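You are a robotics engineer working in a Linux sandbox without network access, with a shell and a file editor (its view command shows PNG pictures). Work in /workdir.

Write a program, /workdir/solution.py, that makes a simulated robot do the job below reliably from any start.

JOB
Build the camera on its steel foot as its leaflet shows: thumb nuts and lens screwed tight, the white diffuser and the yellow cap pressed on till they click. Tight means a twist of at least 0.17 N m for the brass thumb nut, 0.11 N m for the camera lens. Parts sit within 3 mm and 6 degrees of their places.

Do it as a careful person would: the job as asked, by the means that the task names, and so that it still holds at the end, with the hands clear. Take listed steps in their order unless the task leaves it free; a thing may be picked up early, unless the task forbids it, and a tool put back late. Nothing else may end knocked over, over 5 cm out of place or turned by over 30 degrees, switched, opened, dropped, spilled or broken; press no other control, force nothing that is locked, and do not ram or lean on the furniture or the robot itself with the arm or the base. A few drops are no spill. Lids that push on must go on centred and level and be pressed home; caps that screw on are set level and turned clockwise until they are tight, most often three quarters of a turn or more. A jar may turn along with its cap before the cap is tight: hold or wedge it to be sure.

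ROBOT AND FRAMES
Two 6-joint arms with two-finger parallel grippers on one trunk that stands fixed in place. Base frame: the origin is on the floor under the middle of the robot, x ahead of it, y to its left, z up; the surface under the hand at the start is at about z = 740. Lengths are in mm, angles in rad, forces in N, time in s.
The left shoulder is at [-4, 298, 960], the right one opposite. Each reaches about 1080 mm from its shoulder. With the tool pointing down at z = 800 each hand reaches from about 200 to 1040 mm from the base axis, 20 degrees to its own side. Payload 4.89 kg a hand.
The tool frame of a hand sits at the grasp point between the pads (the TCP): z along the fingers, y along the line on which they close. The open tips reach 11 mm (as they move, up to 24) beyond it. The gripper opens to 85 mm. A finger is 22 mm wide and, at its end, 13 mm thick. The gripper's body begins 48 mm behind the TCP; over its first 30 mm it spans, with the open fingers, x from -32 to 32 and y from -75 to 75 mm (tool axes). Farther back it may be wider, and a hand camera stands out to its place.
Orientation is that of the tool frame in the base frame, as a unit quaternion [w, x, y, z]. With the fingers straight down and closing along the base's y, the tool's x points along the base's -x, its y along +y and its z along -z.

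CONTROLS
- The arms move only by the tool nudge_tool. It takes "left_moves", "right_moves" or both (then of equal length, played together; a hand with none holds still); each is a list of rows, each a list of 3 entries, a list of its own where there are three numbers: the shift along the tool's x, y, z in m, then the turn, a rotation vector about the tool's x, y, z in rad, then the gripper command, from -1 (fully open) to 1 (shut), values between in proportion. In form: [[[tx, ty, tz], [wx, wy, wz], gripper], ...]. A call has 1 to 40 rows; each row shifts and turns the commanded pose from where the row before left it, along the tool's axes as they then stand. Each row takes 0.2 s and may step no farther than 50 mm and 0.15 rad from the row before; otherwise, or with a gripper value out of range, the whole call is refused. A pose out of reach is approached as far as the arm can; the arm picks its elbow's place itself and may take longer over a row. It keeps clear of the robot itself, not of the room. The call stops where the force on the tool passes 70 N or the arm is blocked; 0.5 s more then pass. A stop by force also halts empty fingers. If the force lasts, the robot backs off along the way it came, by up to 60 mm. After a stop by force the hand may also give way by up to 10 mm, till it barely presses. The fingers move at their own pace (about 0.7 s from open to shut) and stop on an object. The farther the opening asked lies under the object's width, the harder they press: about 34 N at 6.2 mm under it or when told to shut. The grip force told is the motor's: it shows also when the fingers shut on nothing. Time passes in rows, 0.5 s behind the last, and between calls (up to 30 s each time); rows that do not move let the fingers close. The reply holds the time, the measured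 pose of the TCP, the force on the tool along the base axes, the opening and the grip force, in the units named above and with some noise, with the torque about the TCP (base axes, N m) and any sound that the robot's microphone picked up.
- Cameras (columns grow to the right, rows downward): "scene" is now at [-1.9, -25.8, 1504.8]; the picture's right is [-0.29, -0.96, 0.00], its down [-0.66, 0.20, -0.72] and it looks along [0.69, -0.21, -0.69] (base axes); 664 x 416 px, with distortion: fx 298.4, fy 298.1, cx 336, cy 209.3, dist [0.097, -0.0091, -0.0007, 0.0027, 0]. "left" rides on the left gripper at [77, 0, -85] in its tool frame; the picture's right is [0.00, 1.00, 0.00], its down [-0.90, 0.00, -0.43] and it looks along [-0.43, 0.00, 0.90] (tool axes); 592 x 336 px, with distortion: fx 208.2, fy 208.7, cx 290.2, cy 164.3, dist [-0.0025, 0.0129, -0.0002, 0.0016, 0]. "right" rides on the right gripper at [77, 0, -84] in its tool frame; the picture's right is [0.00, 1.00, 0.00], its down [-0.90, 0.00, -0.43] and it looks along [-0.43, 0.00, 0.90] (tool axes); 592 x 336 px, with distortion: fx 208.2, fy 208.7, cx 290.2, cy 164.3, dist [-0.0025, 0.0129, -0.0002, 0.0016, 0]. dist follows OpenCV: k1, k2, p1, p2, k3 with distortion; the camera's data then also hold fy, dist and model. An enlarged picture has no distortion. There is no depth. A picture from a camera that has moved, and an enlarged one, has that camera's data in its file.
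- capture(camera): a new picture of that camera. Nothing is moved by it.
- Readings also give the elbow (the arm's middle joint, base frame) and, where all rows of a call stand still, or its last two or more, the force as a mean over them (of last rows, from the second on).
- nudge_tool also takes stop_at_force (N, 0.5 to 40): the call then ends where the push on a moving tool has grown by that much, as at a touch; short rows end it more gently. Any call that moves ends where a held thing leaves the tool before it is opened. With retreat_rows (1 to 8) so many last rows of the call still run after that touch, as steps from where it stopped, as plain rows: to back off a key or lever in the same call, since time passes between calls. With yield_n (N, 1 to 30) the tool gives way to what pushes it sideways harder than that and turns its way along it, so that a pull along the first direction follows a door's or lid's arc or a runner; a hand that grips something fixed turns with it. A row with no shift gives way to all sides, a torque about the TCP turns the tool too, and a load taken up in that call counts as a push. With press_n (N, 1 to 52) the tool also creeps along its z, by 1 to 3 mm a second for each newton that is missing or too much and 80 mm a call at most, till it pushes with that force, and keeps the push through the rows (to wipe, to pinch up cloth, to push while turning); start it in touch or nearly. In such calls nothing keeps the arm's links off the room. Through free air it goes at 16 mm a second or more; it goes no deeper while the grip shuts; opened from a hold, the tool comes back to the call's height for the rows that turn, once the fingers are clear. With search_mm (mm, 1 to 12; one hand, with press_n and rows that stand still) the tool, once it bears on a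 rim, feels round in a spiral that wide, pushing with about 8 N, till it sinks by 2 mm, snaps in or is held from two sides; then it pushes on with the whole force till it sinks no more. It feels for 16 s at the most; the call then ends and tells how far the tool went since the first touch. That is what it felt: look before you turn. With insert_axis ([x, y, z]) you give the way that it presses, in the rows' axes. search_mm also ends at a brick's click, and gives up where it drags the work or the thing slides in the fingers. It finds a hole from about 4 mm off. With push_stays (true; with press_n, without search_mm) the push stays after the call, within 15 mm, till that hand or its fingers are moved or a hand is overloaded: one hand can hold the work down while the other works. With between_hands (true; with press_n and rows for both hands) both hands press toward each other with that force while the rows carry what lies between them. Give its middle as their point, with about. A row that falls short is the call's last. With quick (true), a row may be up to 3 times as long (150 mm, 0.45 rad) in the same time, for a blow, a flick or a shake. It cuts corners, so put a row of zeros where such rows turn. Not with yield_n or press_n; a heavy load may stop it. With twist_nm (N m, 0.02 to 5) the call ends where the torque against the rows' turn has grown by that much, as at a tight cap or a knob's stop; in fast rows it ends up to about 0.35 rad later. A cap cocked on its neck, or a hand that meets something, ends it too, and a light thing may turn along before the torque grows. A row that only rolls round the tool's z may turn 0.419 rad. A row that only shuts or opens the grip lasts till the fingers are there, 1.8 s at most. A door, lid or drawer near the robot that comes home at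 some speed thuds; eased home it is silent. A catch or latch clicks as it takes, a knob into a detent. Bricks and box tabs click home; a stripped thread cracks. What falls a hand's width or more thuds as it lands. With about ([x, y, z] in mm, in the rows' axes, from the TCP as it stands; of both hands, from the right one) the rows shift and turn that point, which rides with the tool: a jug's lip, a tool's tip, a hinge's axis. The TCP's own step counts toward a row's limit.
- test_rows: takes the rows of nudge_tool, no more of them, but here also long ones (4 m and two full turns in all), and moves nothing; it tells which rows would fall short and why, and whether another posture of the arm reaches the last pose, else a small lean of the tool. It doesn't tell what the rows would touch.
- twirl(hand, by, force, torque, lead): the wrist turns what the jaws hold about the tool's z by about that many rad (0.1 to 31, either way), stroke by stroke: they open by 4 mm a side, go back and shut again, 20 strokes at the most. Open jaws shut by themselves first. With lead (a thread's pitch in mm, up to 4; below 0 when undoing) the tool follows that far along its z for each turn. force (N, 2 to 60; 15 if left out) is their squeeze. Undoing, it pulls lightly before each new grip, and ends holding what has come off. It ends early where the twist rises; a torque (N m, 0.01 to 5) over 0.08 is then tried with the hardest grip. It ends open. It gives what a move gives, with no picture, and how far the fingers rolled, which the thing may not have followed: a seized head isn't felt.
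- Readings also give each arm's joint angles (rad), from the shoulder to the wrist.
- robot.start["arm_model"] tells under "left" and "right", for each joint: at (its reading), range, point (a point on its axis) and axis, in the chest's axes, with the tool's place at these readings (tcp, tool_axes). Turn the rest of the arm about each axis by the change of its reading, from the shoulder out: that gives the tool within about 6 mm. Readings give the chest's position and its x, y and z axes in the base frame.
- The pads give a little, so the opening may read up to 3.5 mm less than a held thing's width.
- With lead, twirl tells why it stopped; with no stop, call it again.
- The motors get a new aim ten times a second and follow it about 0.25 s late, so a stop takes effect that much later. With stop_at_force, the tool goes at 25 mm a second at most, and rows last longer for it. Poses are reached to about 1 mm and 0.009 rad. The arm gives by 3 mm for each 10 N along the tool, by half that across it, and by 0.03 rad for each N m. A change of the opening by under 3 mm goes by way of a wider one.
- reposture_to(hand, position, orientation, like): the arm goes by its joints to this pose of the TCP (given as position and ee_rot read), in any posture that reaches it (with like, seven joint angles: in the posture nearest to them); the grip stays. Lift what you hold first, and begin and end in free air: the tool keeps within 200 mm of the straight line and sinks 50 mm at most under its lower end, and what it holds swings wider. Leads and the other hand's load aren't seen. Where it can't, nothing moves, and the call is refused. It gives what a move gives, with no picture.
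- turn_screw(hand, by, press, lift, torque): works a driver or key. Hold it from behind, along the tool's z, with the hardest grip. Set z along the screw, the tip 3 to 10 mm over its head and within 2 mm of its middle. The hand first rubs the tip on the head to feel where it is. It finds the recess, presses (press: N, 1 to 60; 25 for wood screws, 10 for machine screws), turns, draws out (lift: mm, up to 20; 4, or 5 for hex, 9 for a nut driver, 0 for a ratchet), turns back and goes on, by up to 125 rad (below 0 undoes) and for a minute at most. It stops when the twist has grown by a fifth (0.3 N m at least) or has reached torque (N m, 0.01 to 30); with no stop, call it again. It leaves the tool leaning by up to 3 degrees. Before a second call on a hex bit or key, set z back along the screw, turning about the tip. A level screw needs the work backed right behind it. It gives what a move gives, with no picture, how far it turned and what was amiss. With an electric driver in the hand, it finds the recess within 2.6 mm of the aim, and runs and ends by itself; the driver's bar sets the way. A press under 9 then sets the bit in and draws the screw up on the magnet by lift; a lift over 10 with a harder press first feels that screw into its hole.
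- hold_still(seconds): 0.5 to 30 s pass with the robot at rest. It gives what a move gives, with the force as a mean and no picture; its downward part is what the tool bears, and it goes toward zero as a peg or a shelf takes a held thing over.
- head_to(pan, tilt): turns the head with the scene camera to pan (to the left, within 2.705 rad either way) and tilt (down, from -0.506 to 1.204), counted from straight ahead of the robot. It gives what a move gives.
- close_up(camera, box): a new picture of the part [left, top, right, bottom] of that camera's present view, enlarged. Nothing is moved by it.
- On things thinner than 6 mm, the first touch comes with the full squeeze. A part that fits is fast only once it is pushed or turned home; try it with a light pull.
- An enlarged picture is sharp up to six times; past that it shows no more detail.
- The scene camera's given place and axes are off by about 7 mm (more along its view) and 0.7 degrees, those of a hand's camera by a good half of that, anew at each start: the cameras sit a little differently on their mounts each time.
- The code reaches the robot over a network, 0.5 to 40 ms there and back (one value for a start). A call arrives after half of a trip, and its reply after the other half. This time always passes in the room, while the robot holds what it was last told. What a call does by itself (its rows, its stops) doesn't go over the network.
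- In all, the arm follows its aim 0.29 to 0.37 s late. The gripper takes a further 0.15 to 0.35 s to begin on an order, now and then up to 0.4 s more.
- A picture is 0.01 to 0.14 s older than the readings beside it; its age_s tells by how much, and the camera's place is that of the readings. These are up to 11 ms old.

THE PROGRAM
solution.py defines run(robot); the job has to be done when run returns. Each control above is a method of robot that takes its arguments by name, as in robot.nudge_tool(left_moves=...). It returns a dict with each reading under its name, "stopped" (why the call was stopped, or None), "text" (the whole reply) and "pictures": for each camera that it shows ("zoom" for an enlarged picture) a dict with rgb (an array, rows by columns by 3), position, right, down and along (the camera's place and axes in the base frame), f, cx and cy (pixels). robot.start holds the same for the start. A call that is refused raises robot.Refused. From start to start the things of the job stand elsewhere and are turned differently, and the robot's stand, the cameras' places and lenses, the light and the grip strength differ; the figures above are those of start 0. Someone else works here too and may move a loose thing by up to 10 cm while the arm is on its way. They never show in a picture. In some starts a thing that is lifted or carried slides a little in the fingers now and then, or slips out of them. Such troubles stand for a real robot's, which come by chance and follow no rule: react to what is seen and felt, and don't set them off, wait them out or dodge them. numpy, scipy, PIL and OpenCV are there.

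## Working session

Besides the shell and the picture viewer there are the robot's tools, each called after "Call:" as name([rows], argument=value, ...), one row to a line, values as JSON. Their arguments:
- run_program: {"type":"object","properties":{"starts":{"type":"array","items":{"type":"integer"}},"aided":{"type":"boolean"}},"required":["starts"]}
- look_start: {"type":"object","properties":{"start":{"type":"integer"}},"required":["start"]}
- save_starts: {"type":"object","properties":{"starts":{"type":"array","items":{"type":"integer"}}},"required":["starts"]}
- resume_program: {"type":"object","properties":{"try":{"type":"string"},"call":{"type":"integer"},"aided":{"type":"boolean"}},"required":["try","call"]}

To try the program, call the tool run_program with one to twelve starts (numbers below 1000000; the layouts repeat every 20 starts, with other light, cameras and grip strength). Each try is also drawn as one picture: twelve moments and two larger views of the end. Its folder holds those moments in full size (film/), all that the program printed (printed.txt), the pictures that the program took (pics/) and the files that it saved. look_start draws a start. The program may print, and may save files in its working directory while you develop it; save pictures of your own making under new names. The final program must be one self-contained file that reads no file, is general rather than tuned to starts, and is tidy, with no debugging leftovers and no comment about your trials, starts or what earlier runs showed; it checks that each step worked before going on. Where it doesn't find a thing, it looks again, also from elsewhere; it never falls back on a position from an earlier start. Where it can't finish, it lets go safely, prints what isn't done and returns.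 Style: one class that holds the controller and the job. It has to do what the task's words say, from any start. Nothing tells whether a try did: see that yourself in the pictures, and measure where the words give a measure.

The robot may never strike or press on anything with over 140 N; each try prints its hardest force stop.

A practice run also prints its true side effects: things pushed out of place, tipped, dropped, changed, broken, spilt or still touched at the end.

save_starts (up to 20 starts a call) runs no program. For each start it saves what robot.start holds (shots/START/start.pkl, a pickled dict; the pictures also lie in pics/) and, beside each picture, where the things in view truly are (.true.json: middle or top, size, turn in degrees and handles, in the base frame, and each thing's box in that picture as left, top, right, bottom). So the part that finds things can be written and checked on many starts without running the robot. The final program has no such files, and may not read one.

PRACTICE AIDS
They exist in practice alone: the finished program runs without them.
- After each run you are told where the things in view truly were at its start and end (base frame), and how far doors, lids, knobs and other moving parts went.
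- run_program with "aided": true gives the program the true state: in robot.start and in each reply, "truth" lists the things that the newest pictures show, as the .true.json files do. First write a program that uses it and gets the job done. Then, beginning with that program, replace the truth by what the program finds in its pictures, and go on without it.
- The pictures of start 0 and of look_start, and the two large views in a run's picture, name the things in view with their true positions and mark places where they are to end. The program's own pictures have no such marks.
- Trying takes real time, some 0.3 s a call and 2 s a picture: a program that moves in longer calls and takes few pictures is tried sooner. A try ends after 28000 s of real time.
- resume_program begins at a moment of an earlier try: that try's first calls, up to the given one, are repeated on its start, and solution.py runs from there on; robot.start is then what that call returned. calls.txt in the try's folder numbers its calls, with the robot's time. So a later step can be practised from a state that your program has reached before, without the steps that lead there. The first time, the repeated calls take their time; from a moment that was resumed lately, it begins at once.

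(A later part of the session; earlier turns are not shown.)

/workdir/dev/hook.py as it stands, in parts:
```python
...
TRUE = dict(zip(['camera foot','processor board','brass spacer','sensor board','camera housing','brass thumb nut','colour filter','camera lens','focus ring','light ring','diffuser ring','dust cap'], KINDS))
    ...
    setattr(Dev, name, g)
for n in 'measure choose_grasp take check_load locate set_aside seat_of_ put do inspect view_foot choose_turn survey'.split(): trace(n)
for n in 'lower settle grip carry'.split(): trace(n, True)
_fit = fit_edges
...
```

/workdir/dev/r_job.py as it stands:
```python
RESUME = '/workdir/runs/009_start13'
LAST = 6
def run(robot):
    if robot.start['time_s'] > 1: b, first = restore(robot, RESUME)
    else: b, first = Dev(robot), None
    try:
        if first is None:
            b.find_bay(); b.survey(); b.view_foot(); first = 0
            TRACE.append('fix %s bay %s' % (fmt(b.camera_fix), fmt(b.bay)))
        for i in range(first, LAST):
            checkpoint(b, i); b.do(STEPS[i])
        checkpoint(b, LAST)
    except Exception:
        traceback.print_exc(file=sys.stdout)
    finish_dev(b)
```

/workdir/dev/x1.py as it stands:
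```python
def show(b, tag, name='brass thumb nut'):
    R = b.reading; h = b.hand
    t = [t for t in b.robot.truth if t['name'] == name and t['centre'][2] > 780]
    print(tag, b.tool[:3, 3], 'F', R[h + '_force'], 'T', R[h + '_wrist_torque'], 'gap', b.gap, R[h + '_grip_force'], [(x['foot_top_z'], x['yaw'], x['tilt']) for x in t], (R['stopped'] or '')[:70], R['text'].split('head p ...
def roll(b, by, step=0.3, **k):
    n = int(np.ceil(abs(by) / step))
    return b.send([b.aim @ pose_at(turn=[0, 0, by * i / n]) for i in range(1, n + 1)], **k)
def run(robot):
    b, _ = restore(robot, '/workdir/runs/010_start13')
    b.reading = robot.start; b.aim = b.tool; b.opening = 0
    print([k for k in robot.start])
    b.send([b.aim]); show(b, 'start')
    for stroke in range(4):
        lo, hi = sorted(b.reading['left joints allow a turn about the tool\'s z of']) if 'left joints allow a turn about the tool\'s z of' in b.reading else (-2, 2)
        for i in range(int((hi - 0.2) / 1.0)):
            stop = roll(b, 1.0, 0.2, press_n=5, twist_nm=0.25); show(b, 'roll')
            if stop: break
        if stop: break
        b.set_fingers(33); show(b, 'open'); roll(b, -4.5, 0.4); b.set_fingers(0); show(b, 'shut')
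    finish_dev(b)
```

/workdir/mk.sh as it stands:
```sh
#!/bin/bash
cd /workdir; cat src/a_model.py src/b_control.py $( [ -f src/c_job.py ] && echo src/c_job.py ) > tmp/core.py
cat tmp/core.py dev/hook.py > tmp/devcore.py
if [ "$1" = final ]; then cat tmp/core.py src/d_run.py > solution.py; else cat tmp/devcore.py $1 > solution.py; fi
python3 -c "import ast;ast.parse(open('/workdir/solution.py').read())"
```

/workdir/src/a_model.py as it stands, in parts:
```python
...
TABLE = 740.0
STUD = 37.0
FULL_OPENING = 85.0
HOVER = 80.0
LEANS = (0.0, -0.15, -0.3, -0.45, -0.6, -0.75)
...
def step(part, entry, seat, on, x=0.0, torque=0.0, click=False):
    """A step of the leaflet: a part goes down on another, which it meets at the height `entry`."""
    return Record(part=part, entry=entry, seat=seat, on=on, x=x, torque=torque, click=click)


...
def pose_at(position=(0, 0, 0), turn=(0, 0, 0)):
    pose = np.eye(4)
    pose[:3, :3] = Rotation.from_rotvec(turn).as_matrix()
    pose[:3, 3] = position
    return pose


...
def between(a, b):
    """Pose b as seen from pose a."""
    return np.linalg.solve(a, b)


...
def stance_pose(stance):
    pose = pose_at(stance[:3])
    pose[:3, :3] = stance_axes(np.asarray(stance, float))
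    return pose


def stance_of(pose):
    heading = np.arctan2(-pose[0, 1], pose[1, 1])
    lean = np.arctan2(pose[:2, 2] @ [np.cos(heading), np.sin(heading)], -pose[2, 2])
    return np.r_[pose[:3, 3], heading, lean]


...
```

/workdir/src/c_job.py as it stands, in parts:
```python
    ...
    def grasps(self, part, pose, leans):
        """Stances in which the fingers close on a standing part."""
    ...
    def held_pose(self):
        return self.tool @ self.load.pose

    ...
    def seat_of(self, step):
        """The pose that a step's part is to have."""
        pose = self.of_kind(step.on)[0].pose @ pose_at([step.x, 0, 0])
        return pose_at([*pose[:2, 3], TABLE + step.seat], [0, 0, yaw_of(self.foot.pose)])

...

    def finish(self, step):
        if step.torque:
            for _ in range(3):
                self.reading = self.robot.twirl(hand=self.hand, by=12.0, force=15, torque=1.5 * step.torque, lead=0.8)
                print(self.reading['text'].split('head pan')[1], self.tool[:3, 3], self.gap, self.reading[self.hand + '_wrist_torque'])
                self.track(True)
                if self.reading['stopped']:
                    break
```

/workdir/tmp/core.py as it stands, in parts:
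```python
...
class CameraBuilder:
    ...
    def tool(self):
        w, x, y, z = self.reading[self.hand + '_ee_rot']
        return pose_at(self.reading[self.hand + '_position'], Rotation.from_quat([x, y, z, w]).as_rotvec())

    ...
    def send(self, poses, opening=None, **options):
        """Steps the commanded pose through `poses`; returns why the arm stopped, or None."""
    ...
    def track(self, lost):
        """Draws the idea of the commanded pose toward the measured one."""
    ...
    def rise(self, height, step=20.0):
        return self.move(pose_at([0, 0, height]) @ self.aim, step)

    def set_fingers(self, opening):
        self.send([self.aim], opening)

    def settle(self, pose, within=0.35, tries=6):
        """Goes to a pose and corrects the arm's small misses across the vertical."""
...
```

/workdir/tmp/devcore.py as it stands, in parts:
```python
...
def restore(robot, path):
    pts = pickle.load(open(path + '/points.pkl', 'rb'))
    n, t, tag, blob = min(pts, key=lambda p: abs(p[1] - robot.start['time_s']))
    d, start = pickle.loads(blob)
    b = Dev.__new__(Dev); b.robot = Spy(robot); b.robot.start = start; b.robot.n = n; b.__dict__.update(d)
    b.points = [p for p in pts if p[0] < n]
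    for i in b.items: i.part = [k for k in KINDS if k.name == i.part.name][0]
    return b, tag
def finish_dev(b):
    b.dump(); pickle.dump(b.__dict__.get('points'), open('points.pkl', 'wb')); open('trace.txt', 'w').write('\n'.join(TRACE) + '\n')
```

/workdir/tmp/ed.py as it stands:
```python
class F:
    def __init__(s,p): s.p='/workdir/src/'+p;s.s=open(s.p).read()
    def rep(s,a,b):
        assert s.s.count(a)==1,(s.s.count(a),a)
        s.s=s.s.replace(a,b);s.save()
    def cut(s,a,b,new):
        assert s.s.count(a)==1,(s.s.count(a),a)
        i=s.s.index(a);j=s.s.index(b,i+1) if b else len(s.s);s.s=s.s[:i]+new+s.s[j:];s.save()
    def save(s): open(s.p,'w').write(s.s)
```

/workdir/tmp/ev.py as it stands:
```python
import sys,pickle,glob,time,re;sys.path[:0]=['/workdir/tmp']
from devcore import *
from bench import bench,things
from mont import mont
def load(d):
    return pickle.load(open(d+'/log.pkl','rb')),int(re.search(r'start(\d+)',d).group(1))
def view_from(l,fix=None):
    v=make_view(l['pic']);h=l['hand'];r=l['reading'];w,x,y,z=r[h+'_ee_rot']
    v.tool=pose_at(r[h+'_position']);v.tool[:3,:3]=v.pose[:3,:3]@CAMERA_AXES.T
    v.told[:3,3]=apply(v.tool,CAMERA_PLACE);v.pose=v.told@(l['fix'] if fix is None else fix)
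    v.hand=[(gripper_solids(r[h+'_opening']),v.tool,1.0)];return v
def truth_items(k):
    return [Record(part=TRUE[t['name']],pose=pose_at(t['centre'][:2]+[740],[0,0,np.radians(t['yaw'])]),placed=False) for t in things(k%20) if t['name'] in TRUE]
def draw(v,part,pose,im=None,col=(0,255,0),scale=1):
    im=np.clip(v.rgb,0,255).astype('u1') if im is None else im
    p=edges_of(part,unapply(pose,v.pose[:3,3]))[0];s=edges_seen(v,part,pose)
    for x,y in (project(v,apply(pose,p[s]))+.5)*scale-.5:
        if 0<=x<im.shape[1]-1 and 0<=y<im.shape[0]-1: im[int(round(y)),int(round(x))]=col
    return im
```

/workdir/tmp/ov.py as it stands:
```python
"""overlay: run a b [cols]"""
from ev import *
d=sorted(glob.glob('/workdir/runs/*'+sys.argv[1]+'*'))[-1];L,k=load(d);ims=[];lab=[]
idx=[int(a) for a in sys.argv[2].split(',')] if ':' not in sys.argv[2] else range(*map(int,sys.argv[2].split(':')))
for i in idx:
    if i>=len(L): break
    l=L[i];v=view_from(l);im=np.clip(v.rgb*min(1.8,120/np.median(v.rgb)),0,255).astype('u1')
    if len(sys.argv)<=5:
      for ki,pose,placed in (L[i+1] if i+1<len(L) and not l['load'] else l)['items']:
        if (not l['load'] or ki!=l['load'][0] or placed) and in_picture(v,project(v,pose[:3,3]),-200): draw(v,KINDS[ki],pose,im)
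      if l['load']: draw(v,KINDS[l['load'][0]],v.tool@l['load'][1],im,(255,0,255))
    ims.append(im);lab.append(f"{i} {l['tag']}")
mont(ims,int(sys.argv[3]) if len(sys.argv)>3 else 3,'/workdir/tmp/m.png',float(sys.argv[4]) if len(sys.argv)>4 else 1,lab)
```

Call:
resume_program(try="010_start13", call=189, aided=true)

```text
start 13: the program ran to its end; ended at 417 s after 31 calls; force stops 0; side effects: cam nut1 is still touched; picture: runs/011_start13/film.png
truly, at the start (base frame, mm): camera foot middle [586.0, 392.0, 773.0], turned -87.0 degrees; processor board middle [683.0, 593.0, 748.0], turned 3.0 degrees; brass spacer middle [667.0, 535.0, 749.0], turned -100.0 degrees; brass spacer middle [821.0, 312.0, 749.0], turned 141.0 degrees; sensor board middle [720.0, 339.0, 747.0], turned -59.0 degrees; camera housing middle [723.0, 169.0, 764.0], turned -87.0 degrees; colour filter middle [622.0, 163.0, 747.0], turned -86.0 degrees; focus ring middle [881.0, 564.0, 746.0], turned 177.0 degrees; light ring middle [793.0, 543.0, 750.0], turned -84.0 degrees; brass thumb nut middle [506.0, 512.0, 747.0], turned -35.0 degrees; brass thumb nut middle [719.0, 507.0, 747.0], turned 162.0 degrees; camera lens middle [618.0, 514.0, 772.0], turned -3.0 degrees; diffuser ring middle [841.0, 417.0, 744.0], turned -45.0 degrees; dust cap middle [611.0, 284.0, 746.0], turned 116.0 degrees; blue lead middle [610.0, 38.0, 743.0]; red lead middle [609.0, -42.0, 743.0]
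truly, at the end (base frame, mm): camera foot middle [585.0, 392.0, 773.0], turned -87.0 degrees; processor board middle [586.0, 391.0, 765.0], turned 93.0 degrees; brass spacer middle [584.0, 428.0, 768.0], turned -153.0 degrees; sensor board middle [585.0, 391.0, 784.0], turned -87.0 degrees; camera housing middle [585.0, 392.0, 778.0], turned -87.0 degrees; colour filter middle [622.0, 163.0, 747.0], turned -86.0 degrees; light ring middle [793.0, 543.0, 750.0], turned -84.0 degrees; brass thumb nut middle [506.0, 512.0, 747.0], turned -35.0 degrees; brass thumb nut middle [587.0, 355.0, 806.0], turned 68.0 degrees; camera lens middle [618.0, 514.0, 772.0], turned -3.0 degrees; diffuser ring middle [841.0, 417.0, 744.0], turned -45.0 degrees; dust cap middle [611.0, 284.0, 746.0], turned 116.0 degrees; blue lead middle [610.0, 38.0, 743.0]; blue plug middle [708.0, 55.0, 746.0], turned -90.0 degrees; blue plug middle [708.0, 21.0, 746.0], turned -90.0 degrees; red plug middle [708.0, -25.0, 746.0], turned -90.0 degrees
 -0.06, 0.04] gap 23.0 26.7 [([801.0, 815.0], 142.0, 0)]  
open [588.  354.7 831.4] F [0.5, -0.2, 0.2] T [0.0, 0.0, -0.03] gap 33.0 0.0 [([801.0, 815.0], 142.0, 0)]  
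shut [588.  354.8 830. ] F [0.3, 0.1, -0.2] T [0.02, -0.03, 0.02] gap 24.4 27.1 [([801.0, 815.0], 142.0, 0)]  
roll [588.  354.8 829.8] F [-0.9, -0.1, 5.0] T [0.07, 0.06, 0.01] gap 24.4 27.2 [([801.0, 815.0], 85.0, 0)]  
roll [588.  354.8 829.7] F [-1.6, 0.5, 5.1] T [0.0, 0.07, 0.02] gap 24.4 27.1 [([801.0, 815.0], 28.0, 0)]  
roll [588.1 354.7 829.6] F [-1.5, 0.5, 4.2] T [0.0, 0.01, 0.03] gap 24.4 26.9 [([801.0, 815.0], -30.0, 0)]  
roll [587.9 354.4 829.4] F [0.6, 0.0, 4.9] T [-0.02, 0.04, 0.05] gap 24.4 26.6 [([801.0, 815.0], -87.0, 0)]  
roll [587.8 354.5 829.2] F [-0.8, 1.2, 5.4] T [-0.03, 0.0, 0.03] gap 24.4 27.4 [([801.0, 815.0], -145.0, 0)]  
open [587.8 354.5 829.2] F [-0.7, -0.2, 0.0] T [-0.02, 0.0, 0.02] gap 33.5 0.0 [([801.0, 815.0], -145.0, 0)]  
shut [588.  354.7 827.4] F [-2.0, -1.0, -0.8] T [-0.05, 0.09, -0.01] gap 25.0 26.2 [([801.0, 815.0], -145.0, 0)]  
roll [588.  354.6 827.3] F [-1.6, -0.6, 4.5] T [-0.02, 0.07, 0.04] gap 25.0 26.7 [([800.0, 814.0], 158.0, 0)]  
roll [588.1 354.6 827.2] F [-1.7, -0.4, 4.3] T [-0.03, 0.09, 0.01] gap 25.0 26.9 [([800.0, 814.0], 101.0, 0)]  
roll [588.1 354.5 827. ] F [-0.8, -2.7, 4.4] T [-0.03, 0.03, 0.06] gap 25.0 27.3 [([800.0, 814.0], 44.0, 0)]  
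roll [588.  354.5 826.9] F [-4.7, -3.1, 4.7] T [-0.02, 0.04, 0.02] gap 25.0 27.2 [([800.0, 814.0], -14.0, 0)]  
open [587.9 354.5 826.9] F [-0.1, -0.3, -0.9] T [0.01, -0.01, 0.02] gap 33.0 0.1 [([800.0, 814.0], -14.0, 0)]  
shut [588.4 354.1 826.6] F [-0.2, -3.4, 6.2] T [-0.02, 0.06, -0.04] gap 23.8 26.6 [([800.0, 814.0], -12.0, 0)]  
roll [587.5 353.5 826. ] F [-4.9, -6.8, 4.9] T [-0.18, -0.06, 0.06] gap 23.4 26.8 [([800.0, 814.0], -62.0, 0)]  
roll [586.5 354.  826. ] F [-6.2, -4.2, 3.3] T [-0.04, 0.01, 0.03] gap 23.4 26.4 [([800.0, 814.0], -120.0, 0)]  
roll [586.4 355.1 825.9] F [-6.2, -1.1, 3.6] T [0.03, 0.01, 0.07] gap 23.4 26.6 [([800.0, 814.0], -176.0, 0)]  
roll [586.9 355.6 825.5] F [-3.5, 1.0, 3.8] T [0.15, 0.01, 0.02] gap 23.4 26.9 [([800.0, 814.0], 126.0, 0)]  
roll [588.3 355.6 825.8] F [0.0, -0.4, 3.3] T [0.06, -0.11, 0.0] gap 23.4 26.9 [([799.0, 813.0], 69.0, 0)]  
open [588.2 355.6 824.3] F [0.8, 0.6, -0.4] T [0.03, -0.03, 0.0] gap 33.3 0.0 [([799.0, 813.0], 69.0, 0)]  
shut [587.4 354.9 824.4] F [-2.8, -1.4, 0.7] T [-0.06, 0.01, 0.01] gap 24.6 26.7 [([799.0, 813.0], 68.0, 0)]
```

```bash
cd /workdir; python3 - <<'EOF'
s=open('dev/x1.py').read()
head=s[:s.index('def run')]
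open('dev/xh.py','w').write(head)
open('dev/x1.py','w').write(head+'''
def run(robot):
    b, _ = restore(robot, '/workdir/runs/010_start13')
    b.reading = robot.start; b.aim = b.tool; b.opening = 0
    for by in (14, 14, 14, 6):
        b.reading = b.robot.twirl(hand=b.hand, by=by, force=15, torque=0.24, lead=0.8); b.track(True); show(b, 'twirl'); print(b.reading['text'].split('head pan')[1][22:], [k for k in b.reading if not k.startswith(('left', 'right', 'chest'))])
        if b.reading['stopped'] or b.reading['fingers rolled'] < by - .5: break
        b.opening = 35; b.rise(-1.5)
    b.set_fingers(0); show(b, 'shut')
    for i in range(12):
        roll(b, 0.03); show(b, 'r')
    finish_dev(b)
''')
EOF
./mk.sh dev/x1.py
```

```text
(no output)
```

Call:
resume_program(try="010_start13", call=189, aided=true)

```text
start 13: the program ran to its end; ended at 527 s after 18 calls; force stops 0; side effects: cam nut1 is still touched; picture: runs/012_start13/film.png
truly, at the start (base frame, mm): camera foot middle [586.0, 392.0, 773.0], turned -87.0 degrees; processor board middle [683.0, 593.0, 748.0], turned 3.0 degrees; brass spacer middle [667.0, 535.0, 749.0], turned -100.0 degrees; brass spacer middle [821.0, 312.0, 749.0], turned 141.0 degrees; sensor board middle [720.0, 339.0, 747.0], turned -59.0 degrees; camera housing middle [723.0, 169.0, 764.0], turned -87.0 degrees; colour filter middle [622.0, 163.0, 747.0], turned -86.0 degrees; focus ring middle [881.0, 564.0, 746.0], turned 177.0 degrees; light ring middle [793.0, 543.0, 750.0], turned -84.0 degrees; brass thumb nut middle [506.0, 512.0, 747.0], turned -35.0 degrees; brass thumb nut middle [719.0, 507.0, 747.0], turned 162.0 degrees; camera lens middle [618.0, 514.0, 772.0], turned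 -3.0 degrees; diffuser ring middle [841.0, 417.0, 744.0], turned -45.0 degrees; dust cap middle [611.0, 284.0, 746.0], turned 116.0 degrees; blue lead middle [610.0, 38.0, 743.0]; red lead middle [609.0, -42.0, 743.0]
truly, at the end (base frame, mm): camera foot middle [586.0, 392.0, 773.0], turned -87.0 degrees; camera housing middle [586.0, 392.0, 778.0], turned -87.0 degrees; colour filter middle [622.0, 163.0, 747.0], turned -86.0 degrees; light ring middle [793.0, 543.0, 750.0], turned -84.0 degrees; brass thumb nut middle [506.0, 512.0, 747.0], turned -35.0 degrees; brass thumb nut middle [588.0, 355.0, 804.0], turned -23.0 degrees; camera lens middle [618.0, 514.0, 772.0], turned -3.0 degrees; diffuser ring middle [841.0, 417.0, 744.0], turned -45.0 degrees; dust cap middle [611.0, 284.0, 746.0], turned 116.0 degrees; blue lead middle [610.0, 38.0, 743.0]; blue plug middle [708.0, 55.0, 746.0], turned -90.0 degrees; blue plug middle [708.0, 21.0, 746.0], turned -90.0 degrees; red plug middle [708.0, -25.0, 746.0], turned -90.0 degrees; red lead middle [609.0, -42.0, 743.0]; camera leaflet middle [1022.0, 385.0, 873.0], turned -90.0 degrees; red plug middle [708.0, -60.0, 746.0], turned -90.0 degrees
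twirl [588.2 355.4 831.1] F [0.6, -0.5, 0.0] T [0.05, 0.01, -0.01] gap 35.2 0.0 [([800.0, 814.0], -71.0, 0)]  |fingers rolled: 13.998|strokes: 5

fingers rolled: 13.998
strokes: 5 ['stopped', 'text', 'time_s', 'head pan, tilt', 'fingers rolled', 'strokes', 'truth', 'pictures']
twirl [588.  354.5 828.3] F [0.1, 0.2, 1.2] T [0.0, 0.01, 0.0] gap 35.6 0.1 [([798.0, 812.0], -153.0, 0)]  |fingers rolled: 13.998|strokes: 6

fingers rolled: 13.998
strokes: 6 ['stopped', 'text', 'time_s', 'head pan, tilt', 'fingers rolled', 'strokes', 'truth', 'pictures']
twirl [587.3 354.9 826.7] F [0.4, 0.3, 0.1] T [0.0, -0.01, -0.03] gap 35.6 0.0 [([797.0, 811.0], -18.0, 0)] the twist at the wrist rose to the torque asked for |fingers rolled: 9.966|strokes: 6|stopped: the twist at the wrist rose to the torque asked for

fingers rolled: 9.966
strokes: 6
stopped: the twist at the wrist rose to the torque asked for ['stopped', 'text', 'time_s', 'head pan, tilt', 'fingers rolled', 'strokes', 'truth', 'pictures']
shut [587.3 354.9 826.7] F [-0.2, -1.6, 1.6] T [-0.08, 0.12, -0.05] gap 23.3 26.8 [([797.0, 811.0], -18.0, 0)]  
r [587.3 354.9 826.7] F [1.0, 0.1, -0.7] T [-0.01, 0.0, 0.2] gap 23.3 27.0 [([797.0, 811.0], -18.0, 0)]  
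r [587.3 354.9 826.7] F [-0.8, -0.3, 0.0] T [0.01, 0.01, 0.28] gap 23.3 26.5 [([797.0, 811.0], -18.0, 0)]  
r [587.3 355.  826.7] F [-1.1, -0.6, -0.2] T [-0.01, -0.03, 0.37] gap 23.8 27.3 [([797.0, 811.0], -19.0, 0)]  
r [587.3 355.  826.7] F [1.7, 0.2, -0.5] T [-0.03, -0.05, 0.43] gap 23.8 26.6 [([797.0, 811.0], -20.0, 0)]  
r [587.3 354.9 826.6] F [1.1, -0.2, 0.3] T [-0.06, 0.14, 0.33] gap 23.8 27.1 [([797.0, 811.0], -21.0, 0)]  
r [587.3 355.  826.5] F [-0.1, -0.4, -0.7] T [-0.03, -0.04, 0.35] gap 24.1 27.2 [([797.0, 811.0], -21.0, 0)]  
r [587.3 355.1 826.5] F [-1.6, -0.7, 0.7] T [-0.02, 0.07, 0.35] gap 24.1 26.8 [([797.0, 811.0], -21.0, 0)]  
r [587.3 355.1 826.5] F [-0.1, 0.1, 0.2] T [-0.01, 0.08, 0.3] gap 24.1 26.5 [([797.0, 811.0], -22.0, 0)]  
r [587.3 355.2 826.5] F [-1.8, -0.4, 0.3] T [-0.01, -0.01, 0.32] gap 24.4 27.3 [([797.0, 811.0], -22.0, 0)]  
r [587.2 355.2 826.4] F [0.0, -0.3, 0.7] T [0.0, 0.01, 0.3] gap 24.4 26.6 [([797.0, 811.0], -22.0, 0)]  
r [587.2 355.1 826.4] F [1.1, -0.1, 0.4] T [-0.04, 0.0, 0.29] gap 24.7 26.3 [([797.0, 811.0], -22.0, 0)]  
r [587.2 355.2 826.4] F [-0.6, 0.3, 0.7] T [-0.03, -0.01, 0.3] gap 24.7 27.3 [([797.0, 811.0], -23.0, 0)]
```

```bash
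cd /workdir; head -12 $(ls -d runs/* | tail -1)/printed.txt
```

```text
twirl [588.2 355.4 831.1] F [0.6, -0.5, 0.0] T [0.05, 0.01, -0.01] gap 35.2 0.0 [([800.0, 814.0], -71.0, 0)]  |fingers rolled: 13.998|strokes: 5

fingers rolled: 13.998
strokes: 5 ['stopped', 'text', 'time_s', 'head pan, tilt', 'fingers rolled', 'strokes', 'truth', 'pictures']
twirl [588.  354.5 828.3] F [0.1, 0.2, 1.2] T [0.0, 0.01, 0.0] gap 35.6 0.1 [([798.0, 812.0], -153.0, 0)]  |fingers rolled: 13.998|strokes: 6

fingers rolled: 13.998
strokes: 6 ['stopped', 'text', 'time_s', 'head pan, tilt', 'fingers rolled', 'strokes', 'truth', 'pictures']
twirl [587.3 354.9 826.7] F [0.4, 0.3, 0.1] T [0.0, -0.01, -0.03] gap 35.6 0.0 [([797.0, 811.0], -18.0, 0)] the twist at the wrist rose to the torque asked for |fingers rolled: 9.966|strokes: 6|stopped: the twist at the wrist rose to the torque asked for

fingers rolled: 9.966
strokes: 6
```

```bash
cd /workdir/tmp; python3 - <<'EOF'
from ed import F
f=F('c_job.py')
f.cut("    def finish(self, step):",None,'''    def twist_holds(self, torque):
        """Shuts the fingers and turns on in small steps; tells whether the twist gets to `torque`."""
        self.set_fingers(0)
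        twists = []
        for _ in range(14):
            self.send([self.aim @ pose_at(turn=[0, 0, 0.02])])
            twists.append(self.reading[self.hand + '_wrist_torque'][2])
            if min(twists[-2:]) > torque and len(twists) > 1:
                return True
        return False

    def screw(self, step):
        """Turns the part in the fingers down its thread till it is tight."""
        item, seat = self.load.item, self.seat_of(step)
        height = self.held_pose[2, 3] - seat[2, 3]
        for _ in range(7):
            self.reading = self.robot.twirl(hand=self.hand, by=14.0, force=15, torque=1.5 * step.torque, lead=PITCH)
            print(self.reading['text'].split('head pan')[1][22:].replace('\\n', '|'), self.tool[:3, 3], [(t['foot_top_z'], t['tilt']) for t in self.robot.truth if TRUE.get(t['name']) is step.part])
            stopped, self.aim, self.opening = self.reading['stopped'], self.tool, self.gap
            height = max(height - self.reading['fingers rolled'] * PITCH / (2 * np.pi), 0)
            stance = self.grasps(step.part, pose_at([0, 0, height]) @ seat, [0.0])[0]
            self.settle(stance_pose(np.r_[stance[:3], stance_of(self.aim)[3], 0]), 0.5, 3)
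            if stopped and self.twist_holds(1.35 * step.torque):
                self.load.pose = between(self.tool, seat)
                return True
        return False

    def press(self, step):
        for force in (10, 18, 26, 34, 42):
            self.send([self.aim] * 8, press_n=force)
            print(force, self.reading['text'].split('head pan')[1][22:].replace('\\n', '|'), self.held_pose[:3, 3], self.reading[self.hand + '_force'], [(t['foot_top_z'], t['tilt']) for t in self.robot.truth if TRUE.get(t['name']) is step.part], list(self.reading)[-5:])
            if 'click' in self.reading['text']:
                break
        self.rise(force * 0.3)

    def finish(self, step):
        if step.torque:
            self.screw(step)
        if step.click:
            self.press(step)
''')
f=F('a_model.py')
f.rep("STUD = 37.0\n","STUD = 37.0\nPITCH = 0.8\n")
EOF
cd ..; sed -i "s#^RESUME.*#RESUME = '/workdir/runs/010_start13'#; s/^LAST.*/LAST = 13/" dev/r_job.py; sed -i "s/'lower settle grip carry'/'lower grip twist_holds'/; s/'measure choose_grasp take check_load locate set_aside seat_of_ put do inspect view_foot choose_turn survey'/'measure check_load locate set_aside put screw'/" dev/hook.py; ./mk.sh dev/r_job.py
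```

```text
(no output)
```

Call:
resume_program(try="010_start13", call=160, aided=true)

```text
start 13: the program ran to its end; ended at 1146 s after 310 calls; force stops 0; side effects: none; picture: runs/013_start13/film.png
truly, at the start (base frame, mm): camera foot middle [586.0, 392.0, 773.0], turned -87.0 degrees; processor board middle [683.0, 593.0, 748.0], turned 3.0 degrees; brass spacer middle [667.0, 535.0, 749.0], turned -100.0 degrees; brass spacer middle [821.0, 312.0, 749.0], turned 141.0 degrees; sensor board middle [720.0, 339.0, 747.0], turned -59.0 degrees; camera housing middle [723.0, 169.0, 764.0], turned -87.0 degrees; colour filter middle [622.0, 163.0, 747.0], turned -86.0 degrees; focus ring middle [881.0, 564.0, 746.0], turned 177.0 degrees; light ring middle [793.0, 543.0, 750.0], turned -84.0 degrees; brass thumb nut middle [506.0, 512.0, 747.0], turned -35.0 degrees; brass thumb nut middle [719.0, 507.0, 747.0], turned 162.0 degrees; camera lens middle [618.0, 514.0, 772.0], turned -3.0 degrees; diffuser ring middle [841.0, 417.0, 744.0], turned -45.0 degrees; dust cap middle [611.0, 284.0, 746.0], turned 116.0 degrees; blue lead middle [610.0, 38.0, 743.0]; red lead middle [609.0, -42.0, 743.0]
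truly, at the end (base frame, mm): camera foot middle [585.0, 392.0, 773.0], turned -87.0 degrees; processor board middle [585.0, 391.0, 765.0], turned 94.0 degrees; brass spacer middle [583.0, 428.0, 768.0], turned -153.0 degrees; sensor board middle [585.0, 392.0, 784.0], turned -87.0 degrees; camera housing middle [585.0, 392.0, 778.0], turned -87.0 degrees; colour filter middle [585.0, 392.0, 804.0], turned -97.0 degrees; focus ring middle [585.0, 392.0, 827.0], turned -80.0 degrees; light ring middle [586.0, 392.0, 843.0], turned -61.0 degrees; brass thumb nut middle [583.0, 429.0, 804.0], turned -21.0 degrees; brass thumb nut middle [587.0, 355.0, 804.0], turned 105.0 degrees; camera lens middle [585.0, 392.0, 830.0], turned 67.0 degrees; diffuser ring middle [586.0, 392.0, 852.0], turned -42.0 degrees; dust cap middle [585.0, 392.0, 863.0], turned 119.0 degrees; blue lead middle [610.0, 38.0, 743.0]; blue plug middle [708.0, 55.0, 746.0], turned -90.0 degrees; blue plug middle [708.0, 21.0, 746.0], turned -90.0 degrees
|fingers rolled: 13.998|strokes: 6 [587.8 355.  829.3] [([740.0, 754.0], 0), ([800.0, 814.0], 0)]
|fingers rolled: 13.998|strokes: 6 [587.  354.3 829.8] [([740.0, 754.0], 0), ([798.0, 812.0], 0)]
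|fingers rolled: 9.355|strokes: 5|stopped: the twist at the wrist rose to the torque asked for [587.  354.3 828.2] [([740.0, 754.0], 0), ([797.0, 811.0], 0)]
|fingers rolled: 13.998|strokes: 6 [583.5 428.6 832.6] [([800.0, 814.0], 0), ([797.0, 811.0], 0)]
|fingers rolled: 13.998|strokes: 6 [583.2 428.6 829.7] [([798.0, 812.0], 0), ([797.0, 811.0], 0)]
|fingers rolled: 10.402|strokes: 6|stopped: the twist at the wrist rose to the torque asked for [583.  428.2 827.7] [([797.0, 811.0], 0), ([797.0, 811.0], 0)]
|fingers rolled: 13.998|strokes: 6 [584.7 391.5 864.7] [([798.0, 863.0], 0)]
|fingers rolled: 4.555|strokes: 4|stopped: the twist at the wrist rose to the torque asked for [585.1 391.8 863.6] [([797.0, 862.0], 0)]
10  [585.53 391.66 848.  ] [-2.1, -0.6, 9.6] [([848.0, 857.0], 0)] ['chest position', 'chest axes', 'head pan, tilt', 'truth', 'pictures']
18  [585.91 391.43 846.5 ] [-2.3, -2.1, 15.7] [([848.0, 857.0], 0)] ['chest position', 'chest axes', 'head pan, tilt', 'truth', 'pictures']
26  [586.11 391.43 843.6 ] [-5.3, -2.4, 25.3] [([848.0, 857.0], 0)] ['chest position', 'chest axes', 'head pan, tilt', 'truth', 'pictures']
34  [586.15 391.52 843.3 ] [-6.3, -3.0, 33.4] [([848.0, 857.0], 0)] ['chest position', 'chest axes', 'head pan, tilt', 'truth', 'pictures']
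42  [586.16 391.56 843.2 ] [-8.7, -3.6, 40.9] [([848.0, 857.0], 0)] ['chest position', 'chest axes', 'head pan, tilt', 'truth', 'pictures']
10  [585.3  391.99 856.4 ] [-4.3, -1.4, 7.5] [([856.0, 870.0], 0)] ['chest position', 'chest axes', 'head pan, tilt', 'truth', 'pictures']
18  [585.3  391.99 856.4 ] [-6.5, -1.5, 18.2] [([856.0, 870.0], 0)] ['chest position', 'chest axes', 'head pan, tilt', 'truth', 'pictures']
26  [585.31 391.92 856.3 ] [-8.4, -1.1, 24.7] [([856.0, 869.0], 0)] ['chest position', 'chest axes', 'head pan, tilt', 'truth', 'pictures']
34 |heard: snap [585.5  392.69 850.7 ] [-8.1, 2.4, 31.5] [([856.0, 869.0], 0)] ['chest axes', 'head pan, tilt', 'heard', 'truth', 'pictures']
42  [585.57 392.74 850.6 ] [-9.8, 1.6, 42.2] [([856.0, 869.0], 0)] ['chest position', 'chest axes', 'head pan, tilt', 'truth', 'pictures']
```

```bash
cd /workdir; cat $(ls -d runs/* | tail -1)/trace.txt | sed 's/STOP.*/STOP/; s/|[-0-9. ]*>/>/g' | cut -c1-170
```

```text
== c160 t301 5
   share 0.97
c164 measure(thumb nut@<719.45 507.04 740.00>,[v1]) -> True now <718.86 506.48 740.00>
c170 grip(thumb nut@<718.86 506.48 740.00>,[718.86 506.14 772.45  -1.57  -0.3 ]) -> True | F[-0.3, 0.6, -0.6] T[-0.03, 0.0, -0.02] gap 23.1 held [718.57 506.48   0.  ]
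c172 lower(24,1.00,3) -> True | F[0.8, 0.7, 0.1] T[0.0, 0.01, -0.01] gap 23.1 held [709.12 436.65  -0.1 ] STOP
c174 set_aside() -> None
   share 0.99
c178 measure(thumb nut@<709.12 436.65 739.90>,[v3]) -> True now <709.34 437.10 739.90>
c182 grip(thumb nut@<709.34 437.10 739.90>,[709.34 437.1  770.16  -2.62   0.  ]) -> True | F[-0.3, -0.1, -0.6] T[0.01, 0.0, 0.02] gap 23.4 held [709.15 437.44  -0.1 ]
c184 check_load(v4) -> [<0.12 -0.38 -0.05>,1.00]
c191 lower(6,0.70) -> False | F[0.2, 0.1, 3.0] T[-0.03, 0.03, -0.01] gap 23.4 held [587.84 354.59  61.9 ]
c192 lower(12.90,0.70) -> True | F[0.7, 0.7, 1.0] T[-0.01, -0.04, -0.04] gap 23.4 held [587.89 354.62  62.  ] STOP
c193 lower(13.00,0.50,8) -> True | F[0.5, 0.6, 0.9] T[0.01, -0.02, -0.02] gap 23.4 held [587.89 354.62  61.9 ] STOP
c194 lower(12.90,0.50,12) -> True | F[0.4, 1.0, 0.0] T[0.01, -0.05, 0.0] gap 23.4 held [587.89 354.62  61.9 ] STOP
c194 put(step:thumb nut) -> 4.90
c209 twist_holds(0.23) -> True | F[-4.5, 2.5, 1.6] T[0.02, 0.13, 0.27] gap 23.0 held [587.56 355.19  57.3 ]
c209 screw(step:thumb nut) -> True
   share 1.00
c212 measure(thumb nut@<588.08 354.93 797.00>,[v5]) -> True now <587.29 354.14 797.00>
== c212 t528 6
   share 0.99
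c216 measure(thumb nut@<506.05 512.17 740.00>,[v7]) -> True now <505.40 511.42 740.00>
c220 grip(thumb nut@<505.40 511.42 740.00>,[504.7  507.45 772.68  -1.75  -0.45]) -> True | F[0.1, -0.9, -0.2] T[-0.01, 0.01, -0.02] gap 23.4 held [505.04 511.48  -0.  ]
c222 lower(24,1.00,3) -> True | F[0.2, -0.1, 0.9] T[-0.02, 0.04, 0.05] gap 23.4 held [683.33 437.15   0.2 ] STOP
c224 set_aside() -> None
   share 0.97
c228 measure(thumb nut@<683.33 437.15 740.20>,[v9]) -> True now <683.32 437.60 740.20>
c234 grip(thumb nut@<683.32 437.60 740.20>,[683.32 437.6  770.45  -0.7    0.  ]) -> True | F[-0.3, 0.4, -0.2] T[0.02, 0.0, -0.04] gap 23.1 held [682.8  436.98   0.2 ]
c236 check_load(v10) -> [<-0.00 -0.47 0.06>,1.00]
c243 lower(6,0.70) -> False | F[0.8, -0.4, -0.3] T[-0.02, -0.02, 0.01] gap 23.1 held [583.19 429.26  66.2 ]
c244 lower(17.20,0.70) -> True | F[-0.4, -0.9, -0.1] T[0.03, 0.01, -0.01] gap 23.1 held [583.09 428.56  62.2 ] STOP
c245 lower(13.20,0.50,8) -> True | F[1.0, 0.4, 0.5] T[0.01, -0.02, -0.01] gap 23.1 held [583.09 428.56  62.2 ] STOP
c246 lower(13.20,0.50,12) -> True | F[0.0, -0.3, 0.2] T[-0.03, -0.03, 0.02] gap 23.1 held [583.09 428.56  62.2 ] STOP
c246 put(step:thumb nut) -> 5.20
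c260 twist_holds(0.23) -> True | F[-2.8, -4.7, 0.1] T[-0.05, -0.01, 0.35] gap 23.1 held [583.38 428.23  57.7 ]
c260 screw(step:thumb nut) -> True
   share 0.99
c263 measure(thumb nut@<583.85 428.81 797.00>,[v11]) -> True now <583.11 428.66 797.00>
== c263 t756 7
   share 0.98
c266 measure(colour filter@<622.93 162.86 740.00>,[v13]) -> True now <622.47 162.99 740.00>
c271 grip(colour filter@<622.47 162.99 740.00>,[622.47 162.99 772.46  -0.87   0.  ]) -> True | F[-0.9, -0.5, 0.7] T[0.0, 0.01, 0.01] gap 20.1 held [622.87 163.32  -0.  ]
c273 check_load(v14) -> [<0.40 -0.05 -0.03>,0.98]
c280 lower(8.00,3) -> False | F[-0.3, -0.3, -0.5] T[0.01, -0.02, 0.01] gap 20.1 held [586.98 391.46  65.  ]
c287 lower(6,0.70) -> True | F[-0.1, -0.2, 0.9] T[0.0, 0.0, 0.02] gap 20.1 held [586.92 391.09  62.9 ] STOP
c288 lower(14.90,0.50,8) -> True | F[0.0, 0.1, 1.0] T[0.02, -0.01, 0.01] gap 20.1 held [586.82 391.09  62.7 ] STOP
c289 lower(14.70,0.50,12) -> True | F[-0.5, -0.5, 1.3] T[-0.02, -0.02, 0.01] gap 20.1 held [586.62 391.29  62.1 ] STOP
c289 put(step:colour filter) -> 6.10
   share 0.64
c292 measure(colour filter@<586.62 391.29 802.10>,[v15]) -> True now <583.58 394.63 802.10>
== c292 t791 8
   share 0.87
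c296 measure(lens@<617.66 514.45 740.00>,[v17]) -> True now <617.74 513.88 740.00>
c302 grip(lens@<617.74 513.88 740.00>,[617.85 513.69 807.59  -1.05  -0.3 ]) -> True | F[0.5, -0.8, 0.3] T[0.01, 0.0, -0.02] gap 30.0 held [617.26 513.6    0.  ]
c304 lower(24,1.00,3) -> True | F[-0.7, -0.5, 0.2] T[-0.02, 0.01, 0.0] gap 30.0 held [659.73 436.91   0.2 ] STOP
c306 set_aside() -> None
   share 0.80
c310 measure(lens@<659.73 436.91 740.20>,[v19]) -> True now <659.87 437.04 740.20>
c314 grip(lens@<659.87 437.04 740.20>,[659.87 437.04 805.58  -0.     0.  ]) -> True | F[0.1, -0.4, 0.5] T[0.02, -0.01, 0.0] gap 29.9 held [659.87 437.43   0.2 ]
c316 check_load(v20) -> [<-0.12 0.20 -0.53>,0.80]
c323 lower(14.30,3) -> False | F[0.2, 0.3, -0.7] T[0.0, -0.04, 0.02] gap 29.9 held [585.44 391.68  64.3 ]
c330 lower(6,0.70) -> True | F[0.2, 0.6, -2.5] T[0.01, -0.03, 0.02] gap 29.9 held [585.04 391.68  59.7 ] STOP
c331 lower(9.70,0.50,8) -> True | F[-0.5, 0.6, -0.9] T[0.02, 0.02, 0.0] gap 29.9 held [585.04 391.68  59.7 ] STOP
c332 lower(9.70,0.50,12) -> True | F[-0.7, 0.5, -0.4] T[0.05, 0.02, -0.05] gap 29.9 held [585.04 391.68  59.7 ] STOP
c332 put(step:lens) -> 1.70
c341 twist_holds(0.15) -> True | F[-0.2, -0.1, 0.2] T[-0.01, -0.03, 0.2] gap 29.5 held [585.94 391.92  58.4 ]
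c341 screw(step:lens) -> True
   share 0.83
c344 measure(lens@<586.26 391.63 798.00>,[v21]) -> True now <585.18 391.90 798.00>
== c344 t946 9
   share 0.94
c348 measure(focus ring@<881.27 563.75 740.00>,[v23]) -> True now <881.03 563.94 740.00>
c354 grip(focus ring@<881.03 563.94 740.00>,[873.41 557.56 766.16  -2.44  -0.75]) -> True | F[-0.3, 0.4, -0.7] T[0.0, -0.03, -0.01] gap 40.9 held [880.86 564.14   0.  ]
c356 lower(24,1.00,3) -> True | F[-0.5, 0.5, 0.0] T[-0.02, -0.01, -0.02] gap 40.9 held [758.85 436.84   0.4 ] STOP
c358 set_aside() -> None
   share 0.94
c362 measure(focus ring@<758.85 436.84 740.40>,[v25]) -> True now <758.78 437.19 740.40>
c366 grip(focus ring@<758.78 437.19 740.40>,[758.78 437.19 764.99  -0.7    0.  ]) -> True | F[0.3, 0.4, 0.9] T[0.01, -0.01, -0.01] gap 40.6 held [758.74 437.16   0.4 ]
c368 check_load(v26) -> [<-0.32 -0.29 -0.85>,0.90]
c375 lower(6,0.70) -> False | F[0.0, -0.2, 0.9] T[0.02, -0.02, -0.03] gap 40.6 held [585.62 391.53 118.1 ]
c376 lower(32.10,3) -> False | F[0.2, 0.6, -0.4] T[0.0, 0.02, 0.04] gap 40.6 held [585.22 391.73  87.1 ]
c377 lower(13.10,0.70) -> True | F[1.3, -0.4, 0.2] T[0.0, 0.01, 0.02] gap 40.6 held [585.42 392.13  81.8 ] STOP
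c377 put(step:focus ring) -> -0.20
   share 0.86
c380 measure(focus ring@<585.42 392.13 821.80>,[v27]) -> True now <585.55 391.87 821.80>
== c380 t1006 10
   share 0.79
c384 measure(light ring@<792.94 543.55 740.00>,[v29]) -> True now <792.90 543.28 740.00>
c388 grip(light ring@<792.90 543.28 740.00>,[793.94 541.49 765.12  -1.05  -0.45]) -> True | F[0.3, -0.2, -1.4] T[0.01, -0.01, 0.01] gap 57.7 held [793.01 543.34   0.  ]
c390 lower(24,1.00,3) -> True | F[0.6, 0.6, 0.2] T[-0.03, 0.04, 0.01] gap 57.7 held [758.44 437.38   0.11] STOP
c392 set_aside() -> None
   share 0.81
c396 measure(light ring@<758.44 437.38 740.11>,[v31]) -> True now <758.44 437.32 740.11>
c400 grip(light ring@<758.44 437.32 740.11>,[758.44 437.32 762.36  -0.7    0.  ]) -> True | F[-0.2, -0.4, -0.5] T[-0.02, -0.01, 0.01] gap 57.8 held [758.46 437.34   0.11]
c402 check_load(v32) -> [<0.08 -0.16 -0.27>,0.81]
c409 lower(6,0.70) -> False | F[0.0, -0.2, 0.5] T[0.0, 0.01, -0.01] gap 57.8 held [585.55 391.47 118.41]
c410 lower(20.41,3) -> False | F[-0.6, -0.6, -0.2] T[-0.02, 0.01, 0.0] gap 57.8 held [585.57 391.51  98.11]
c411 lower(12.11,0.70) -> True | F[0.0, -0.3, 0.3] T[0.01, -0.05, 0.0] gap 57.8 held [585.37 391.51  93.41] STOP
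c411 put(step:light ring) -> -0.59
   share 0.79
c414 measure(light ring@<585.37 391.51 833.41>,[v33]) -> True now <585.47 391.84 833.41>
== c414 t1060 11
   share 0.99
c418 measure(diffuser@<840.53 416.90 740.00>,[v35]) -> True now <840.61 417.04 740.00>
c422 grip(diffuser@<840.61 417.04 740.00>,[840.61 417.04 761.25  -0.7    0.  ]) -> True | F[0.1, 0.5, 0.0] T[0.0, 0.02, 0.0] gap 57.9 held [840.5  416.91   0.  ]
c424 check_load(v36) -> [<0.07 -0.05 -0.23>,0.91]
c426 lower(9.00,3) -> False | F[-0.4, -0.6, -0.4] T[-0.01, 0.0, 0.02] gap 57.9 held [586.34 392.2  116.  ]
c433 lower(6,0.70) -> False | F[0.0, -0.1, -0.2] T[0.01, 0.01, 0.0] gap 57.9 held [585.51 391.82 109.5 ]
c434 lower(8.50,0.70) -> True | F[0.7, -0.4, -0.2] T[0.04, 0.0, -0.02] gap 57.9 held [585.41 391.72 108.1 ] STOP
c434 put(step:diffuser) -> -0.90
   share 0.32
c443 measure(diffuser@<586.14 391.50 843.40>,[v37]) -> False now <586.14 391.50 843.40>
== c443 t1104 12
   share 0.99
c447 measure(dust cap@<611.65 284.37 740.00>,[v39]) -> True now <611.67 284.15 740.00>
c453 grip(dust cap@<611.67 284.15 740.00>,[611.67 284.15 768.71  -1.92   0.  ]) -> True | F[-0.1, 0.0, -0.4] T[0.0, 0.0, 0.01] gap 36.7 held [612.24 283.94   0.  ]
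c455 check_load(v40) -> [<-0.05 -0.32 0.09>,0.91]
c457 lower(6,0.70) -> False | F[-2.6, 0.0, 0.2] T[-0.04, 0.08, 0.01] gap 36.7 held [585.57 391.67 118.7 ]
c458 lower(2.70,3) -> False | F[-1.0, -0.4, 2.1] T[0.04, -0.02, -0.01] gap 36.7 held [585.41 391.82 117.5 ]
c459 lower(13.50,0.70) -> True | F[-0.1, 0.4, 1.5] T[0.01, -0.02, -0.03] gap 36.7 held [585.41 391.82 117.5 ] STOP
c460 lower(13.50,0.50,8) -> True | F[0.0, -0.5, 0.9] T[0.02, -0.03, 0.03] gap 36.7 held [585.41 391.92 117.5 ] STOP
c461 lower(13.50,0.50,12) -> True | F[-3.2, -1.3, 1.0] T[0.05, -0.11, 0.0] gap 36.7 held [585.3  391.99 116.5 ] STOP
c461 put(step:dust cap) -> 4.50
   share 0.54
c470 measure(dust cap@<585.77 392.57 850.70>,[v41]) -> True now <586.74 394.40 850.70>
== c470 t1146 13
```

```bash
cd /workdir; python3 - <<'EOF'
import pickle
for n,name,k,r in pickle.load(open('runs/013_start13/calls.pkl','rb')):
    if 'heard' in r: print(n,name,{a:b for a,b in k.items() if 'moves' not in a},r['heard'],r['left_position'])
for t in pickle.load(open('runs/013_start13/log.pkl','rb'))[-1]['truth'][:14]: print(t['name'],t['centre'],t['size'],t['foot_top_z'],t['tilt'])
EOF
cd tmp; python3 ov.py 013 14,15,20,21,26,27,32,33,36,37,40,41 3 0.9
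```

```text
434 nudge_tool {'stop_at_force': 6.0} snap [585.3, 391.9, 869.4]
440 nudge_tool {} pop [586.0, 391.6, 864.7]
461 nudge_tool {'stop_at_force': 12} snap [585.3, 391.9, 885.4]
465 nudge_tool {'press_n': 34} snap [585.5, 392.6, 879.6]
467 nudge_tool {} pop [585.9, 392.5, 879.6]
468 nudge_tool {} snap [585.8, 392.5, 879.7]
camera foot [585.0, 392.0, 773.0] [130.0, 90.0, 66.0] [740.0, 806.0] 0
processor board [585.0, 391.0, 765.0] [88.0, 44.0, 15.0] [757.0, 772.0] 0
brass spacer [583.0, 428.0, 768.0] [12.0, 12.0, 18.0] [759.0, 777.0] 0
brass spacer [587.0, 355.0, 768.0] [12.0, 12.0, 18.0] [759.0, 777.0] 0
sensor board [585.0, 392.0, 784.0] [88.0, 44.0, 13.0] [777.0, 790.0] 0
camera housing [585.0, 392.0, 778.0] [102.0, 56.0, 49.0] [754.0, 803.0] 0
colour filter [585.0, 392.0, 804.0] [20.0, 20.0, 15.0] [797.0, 812.0] 0
light ring [586.0, 392.0, 843.0] [58.0, 58.0, 20.0] [833.0, 853.0] 0
brass thumb nut [583.0, 429.0, 804.0] [25.0, 25.0, 14.0] [797.0, 811.0] 0
brass thumb nut [587.0, 355.0, 804.0] [25.0, 25.0, 14.0] [797.0, 811.0] 0
camera lens [585.0, 392.0, 830.0] [38.0, 38.0, 65.0] [797.0, 862.0] 0
diffuser ring [586.0, 392.0, 852.0] [58.0, 58.0, 9.0] [848.0, 857.0] 0
dust cap [585.0, 392.0, 863.0] [37.0, 37.0, 13.0] [856.0, 869.0] 0Traceback (most recent call last):
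  File "<stdin>", line 4, in <module>
KeyError: 'size'
```

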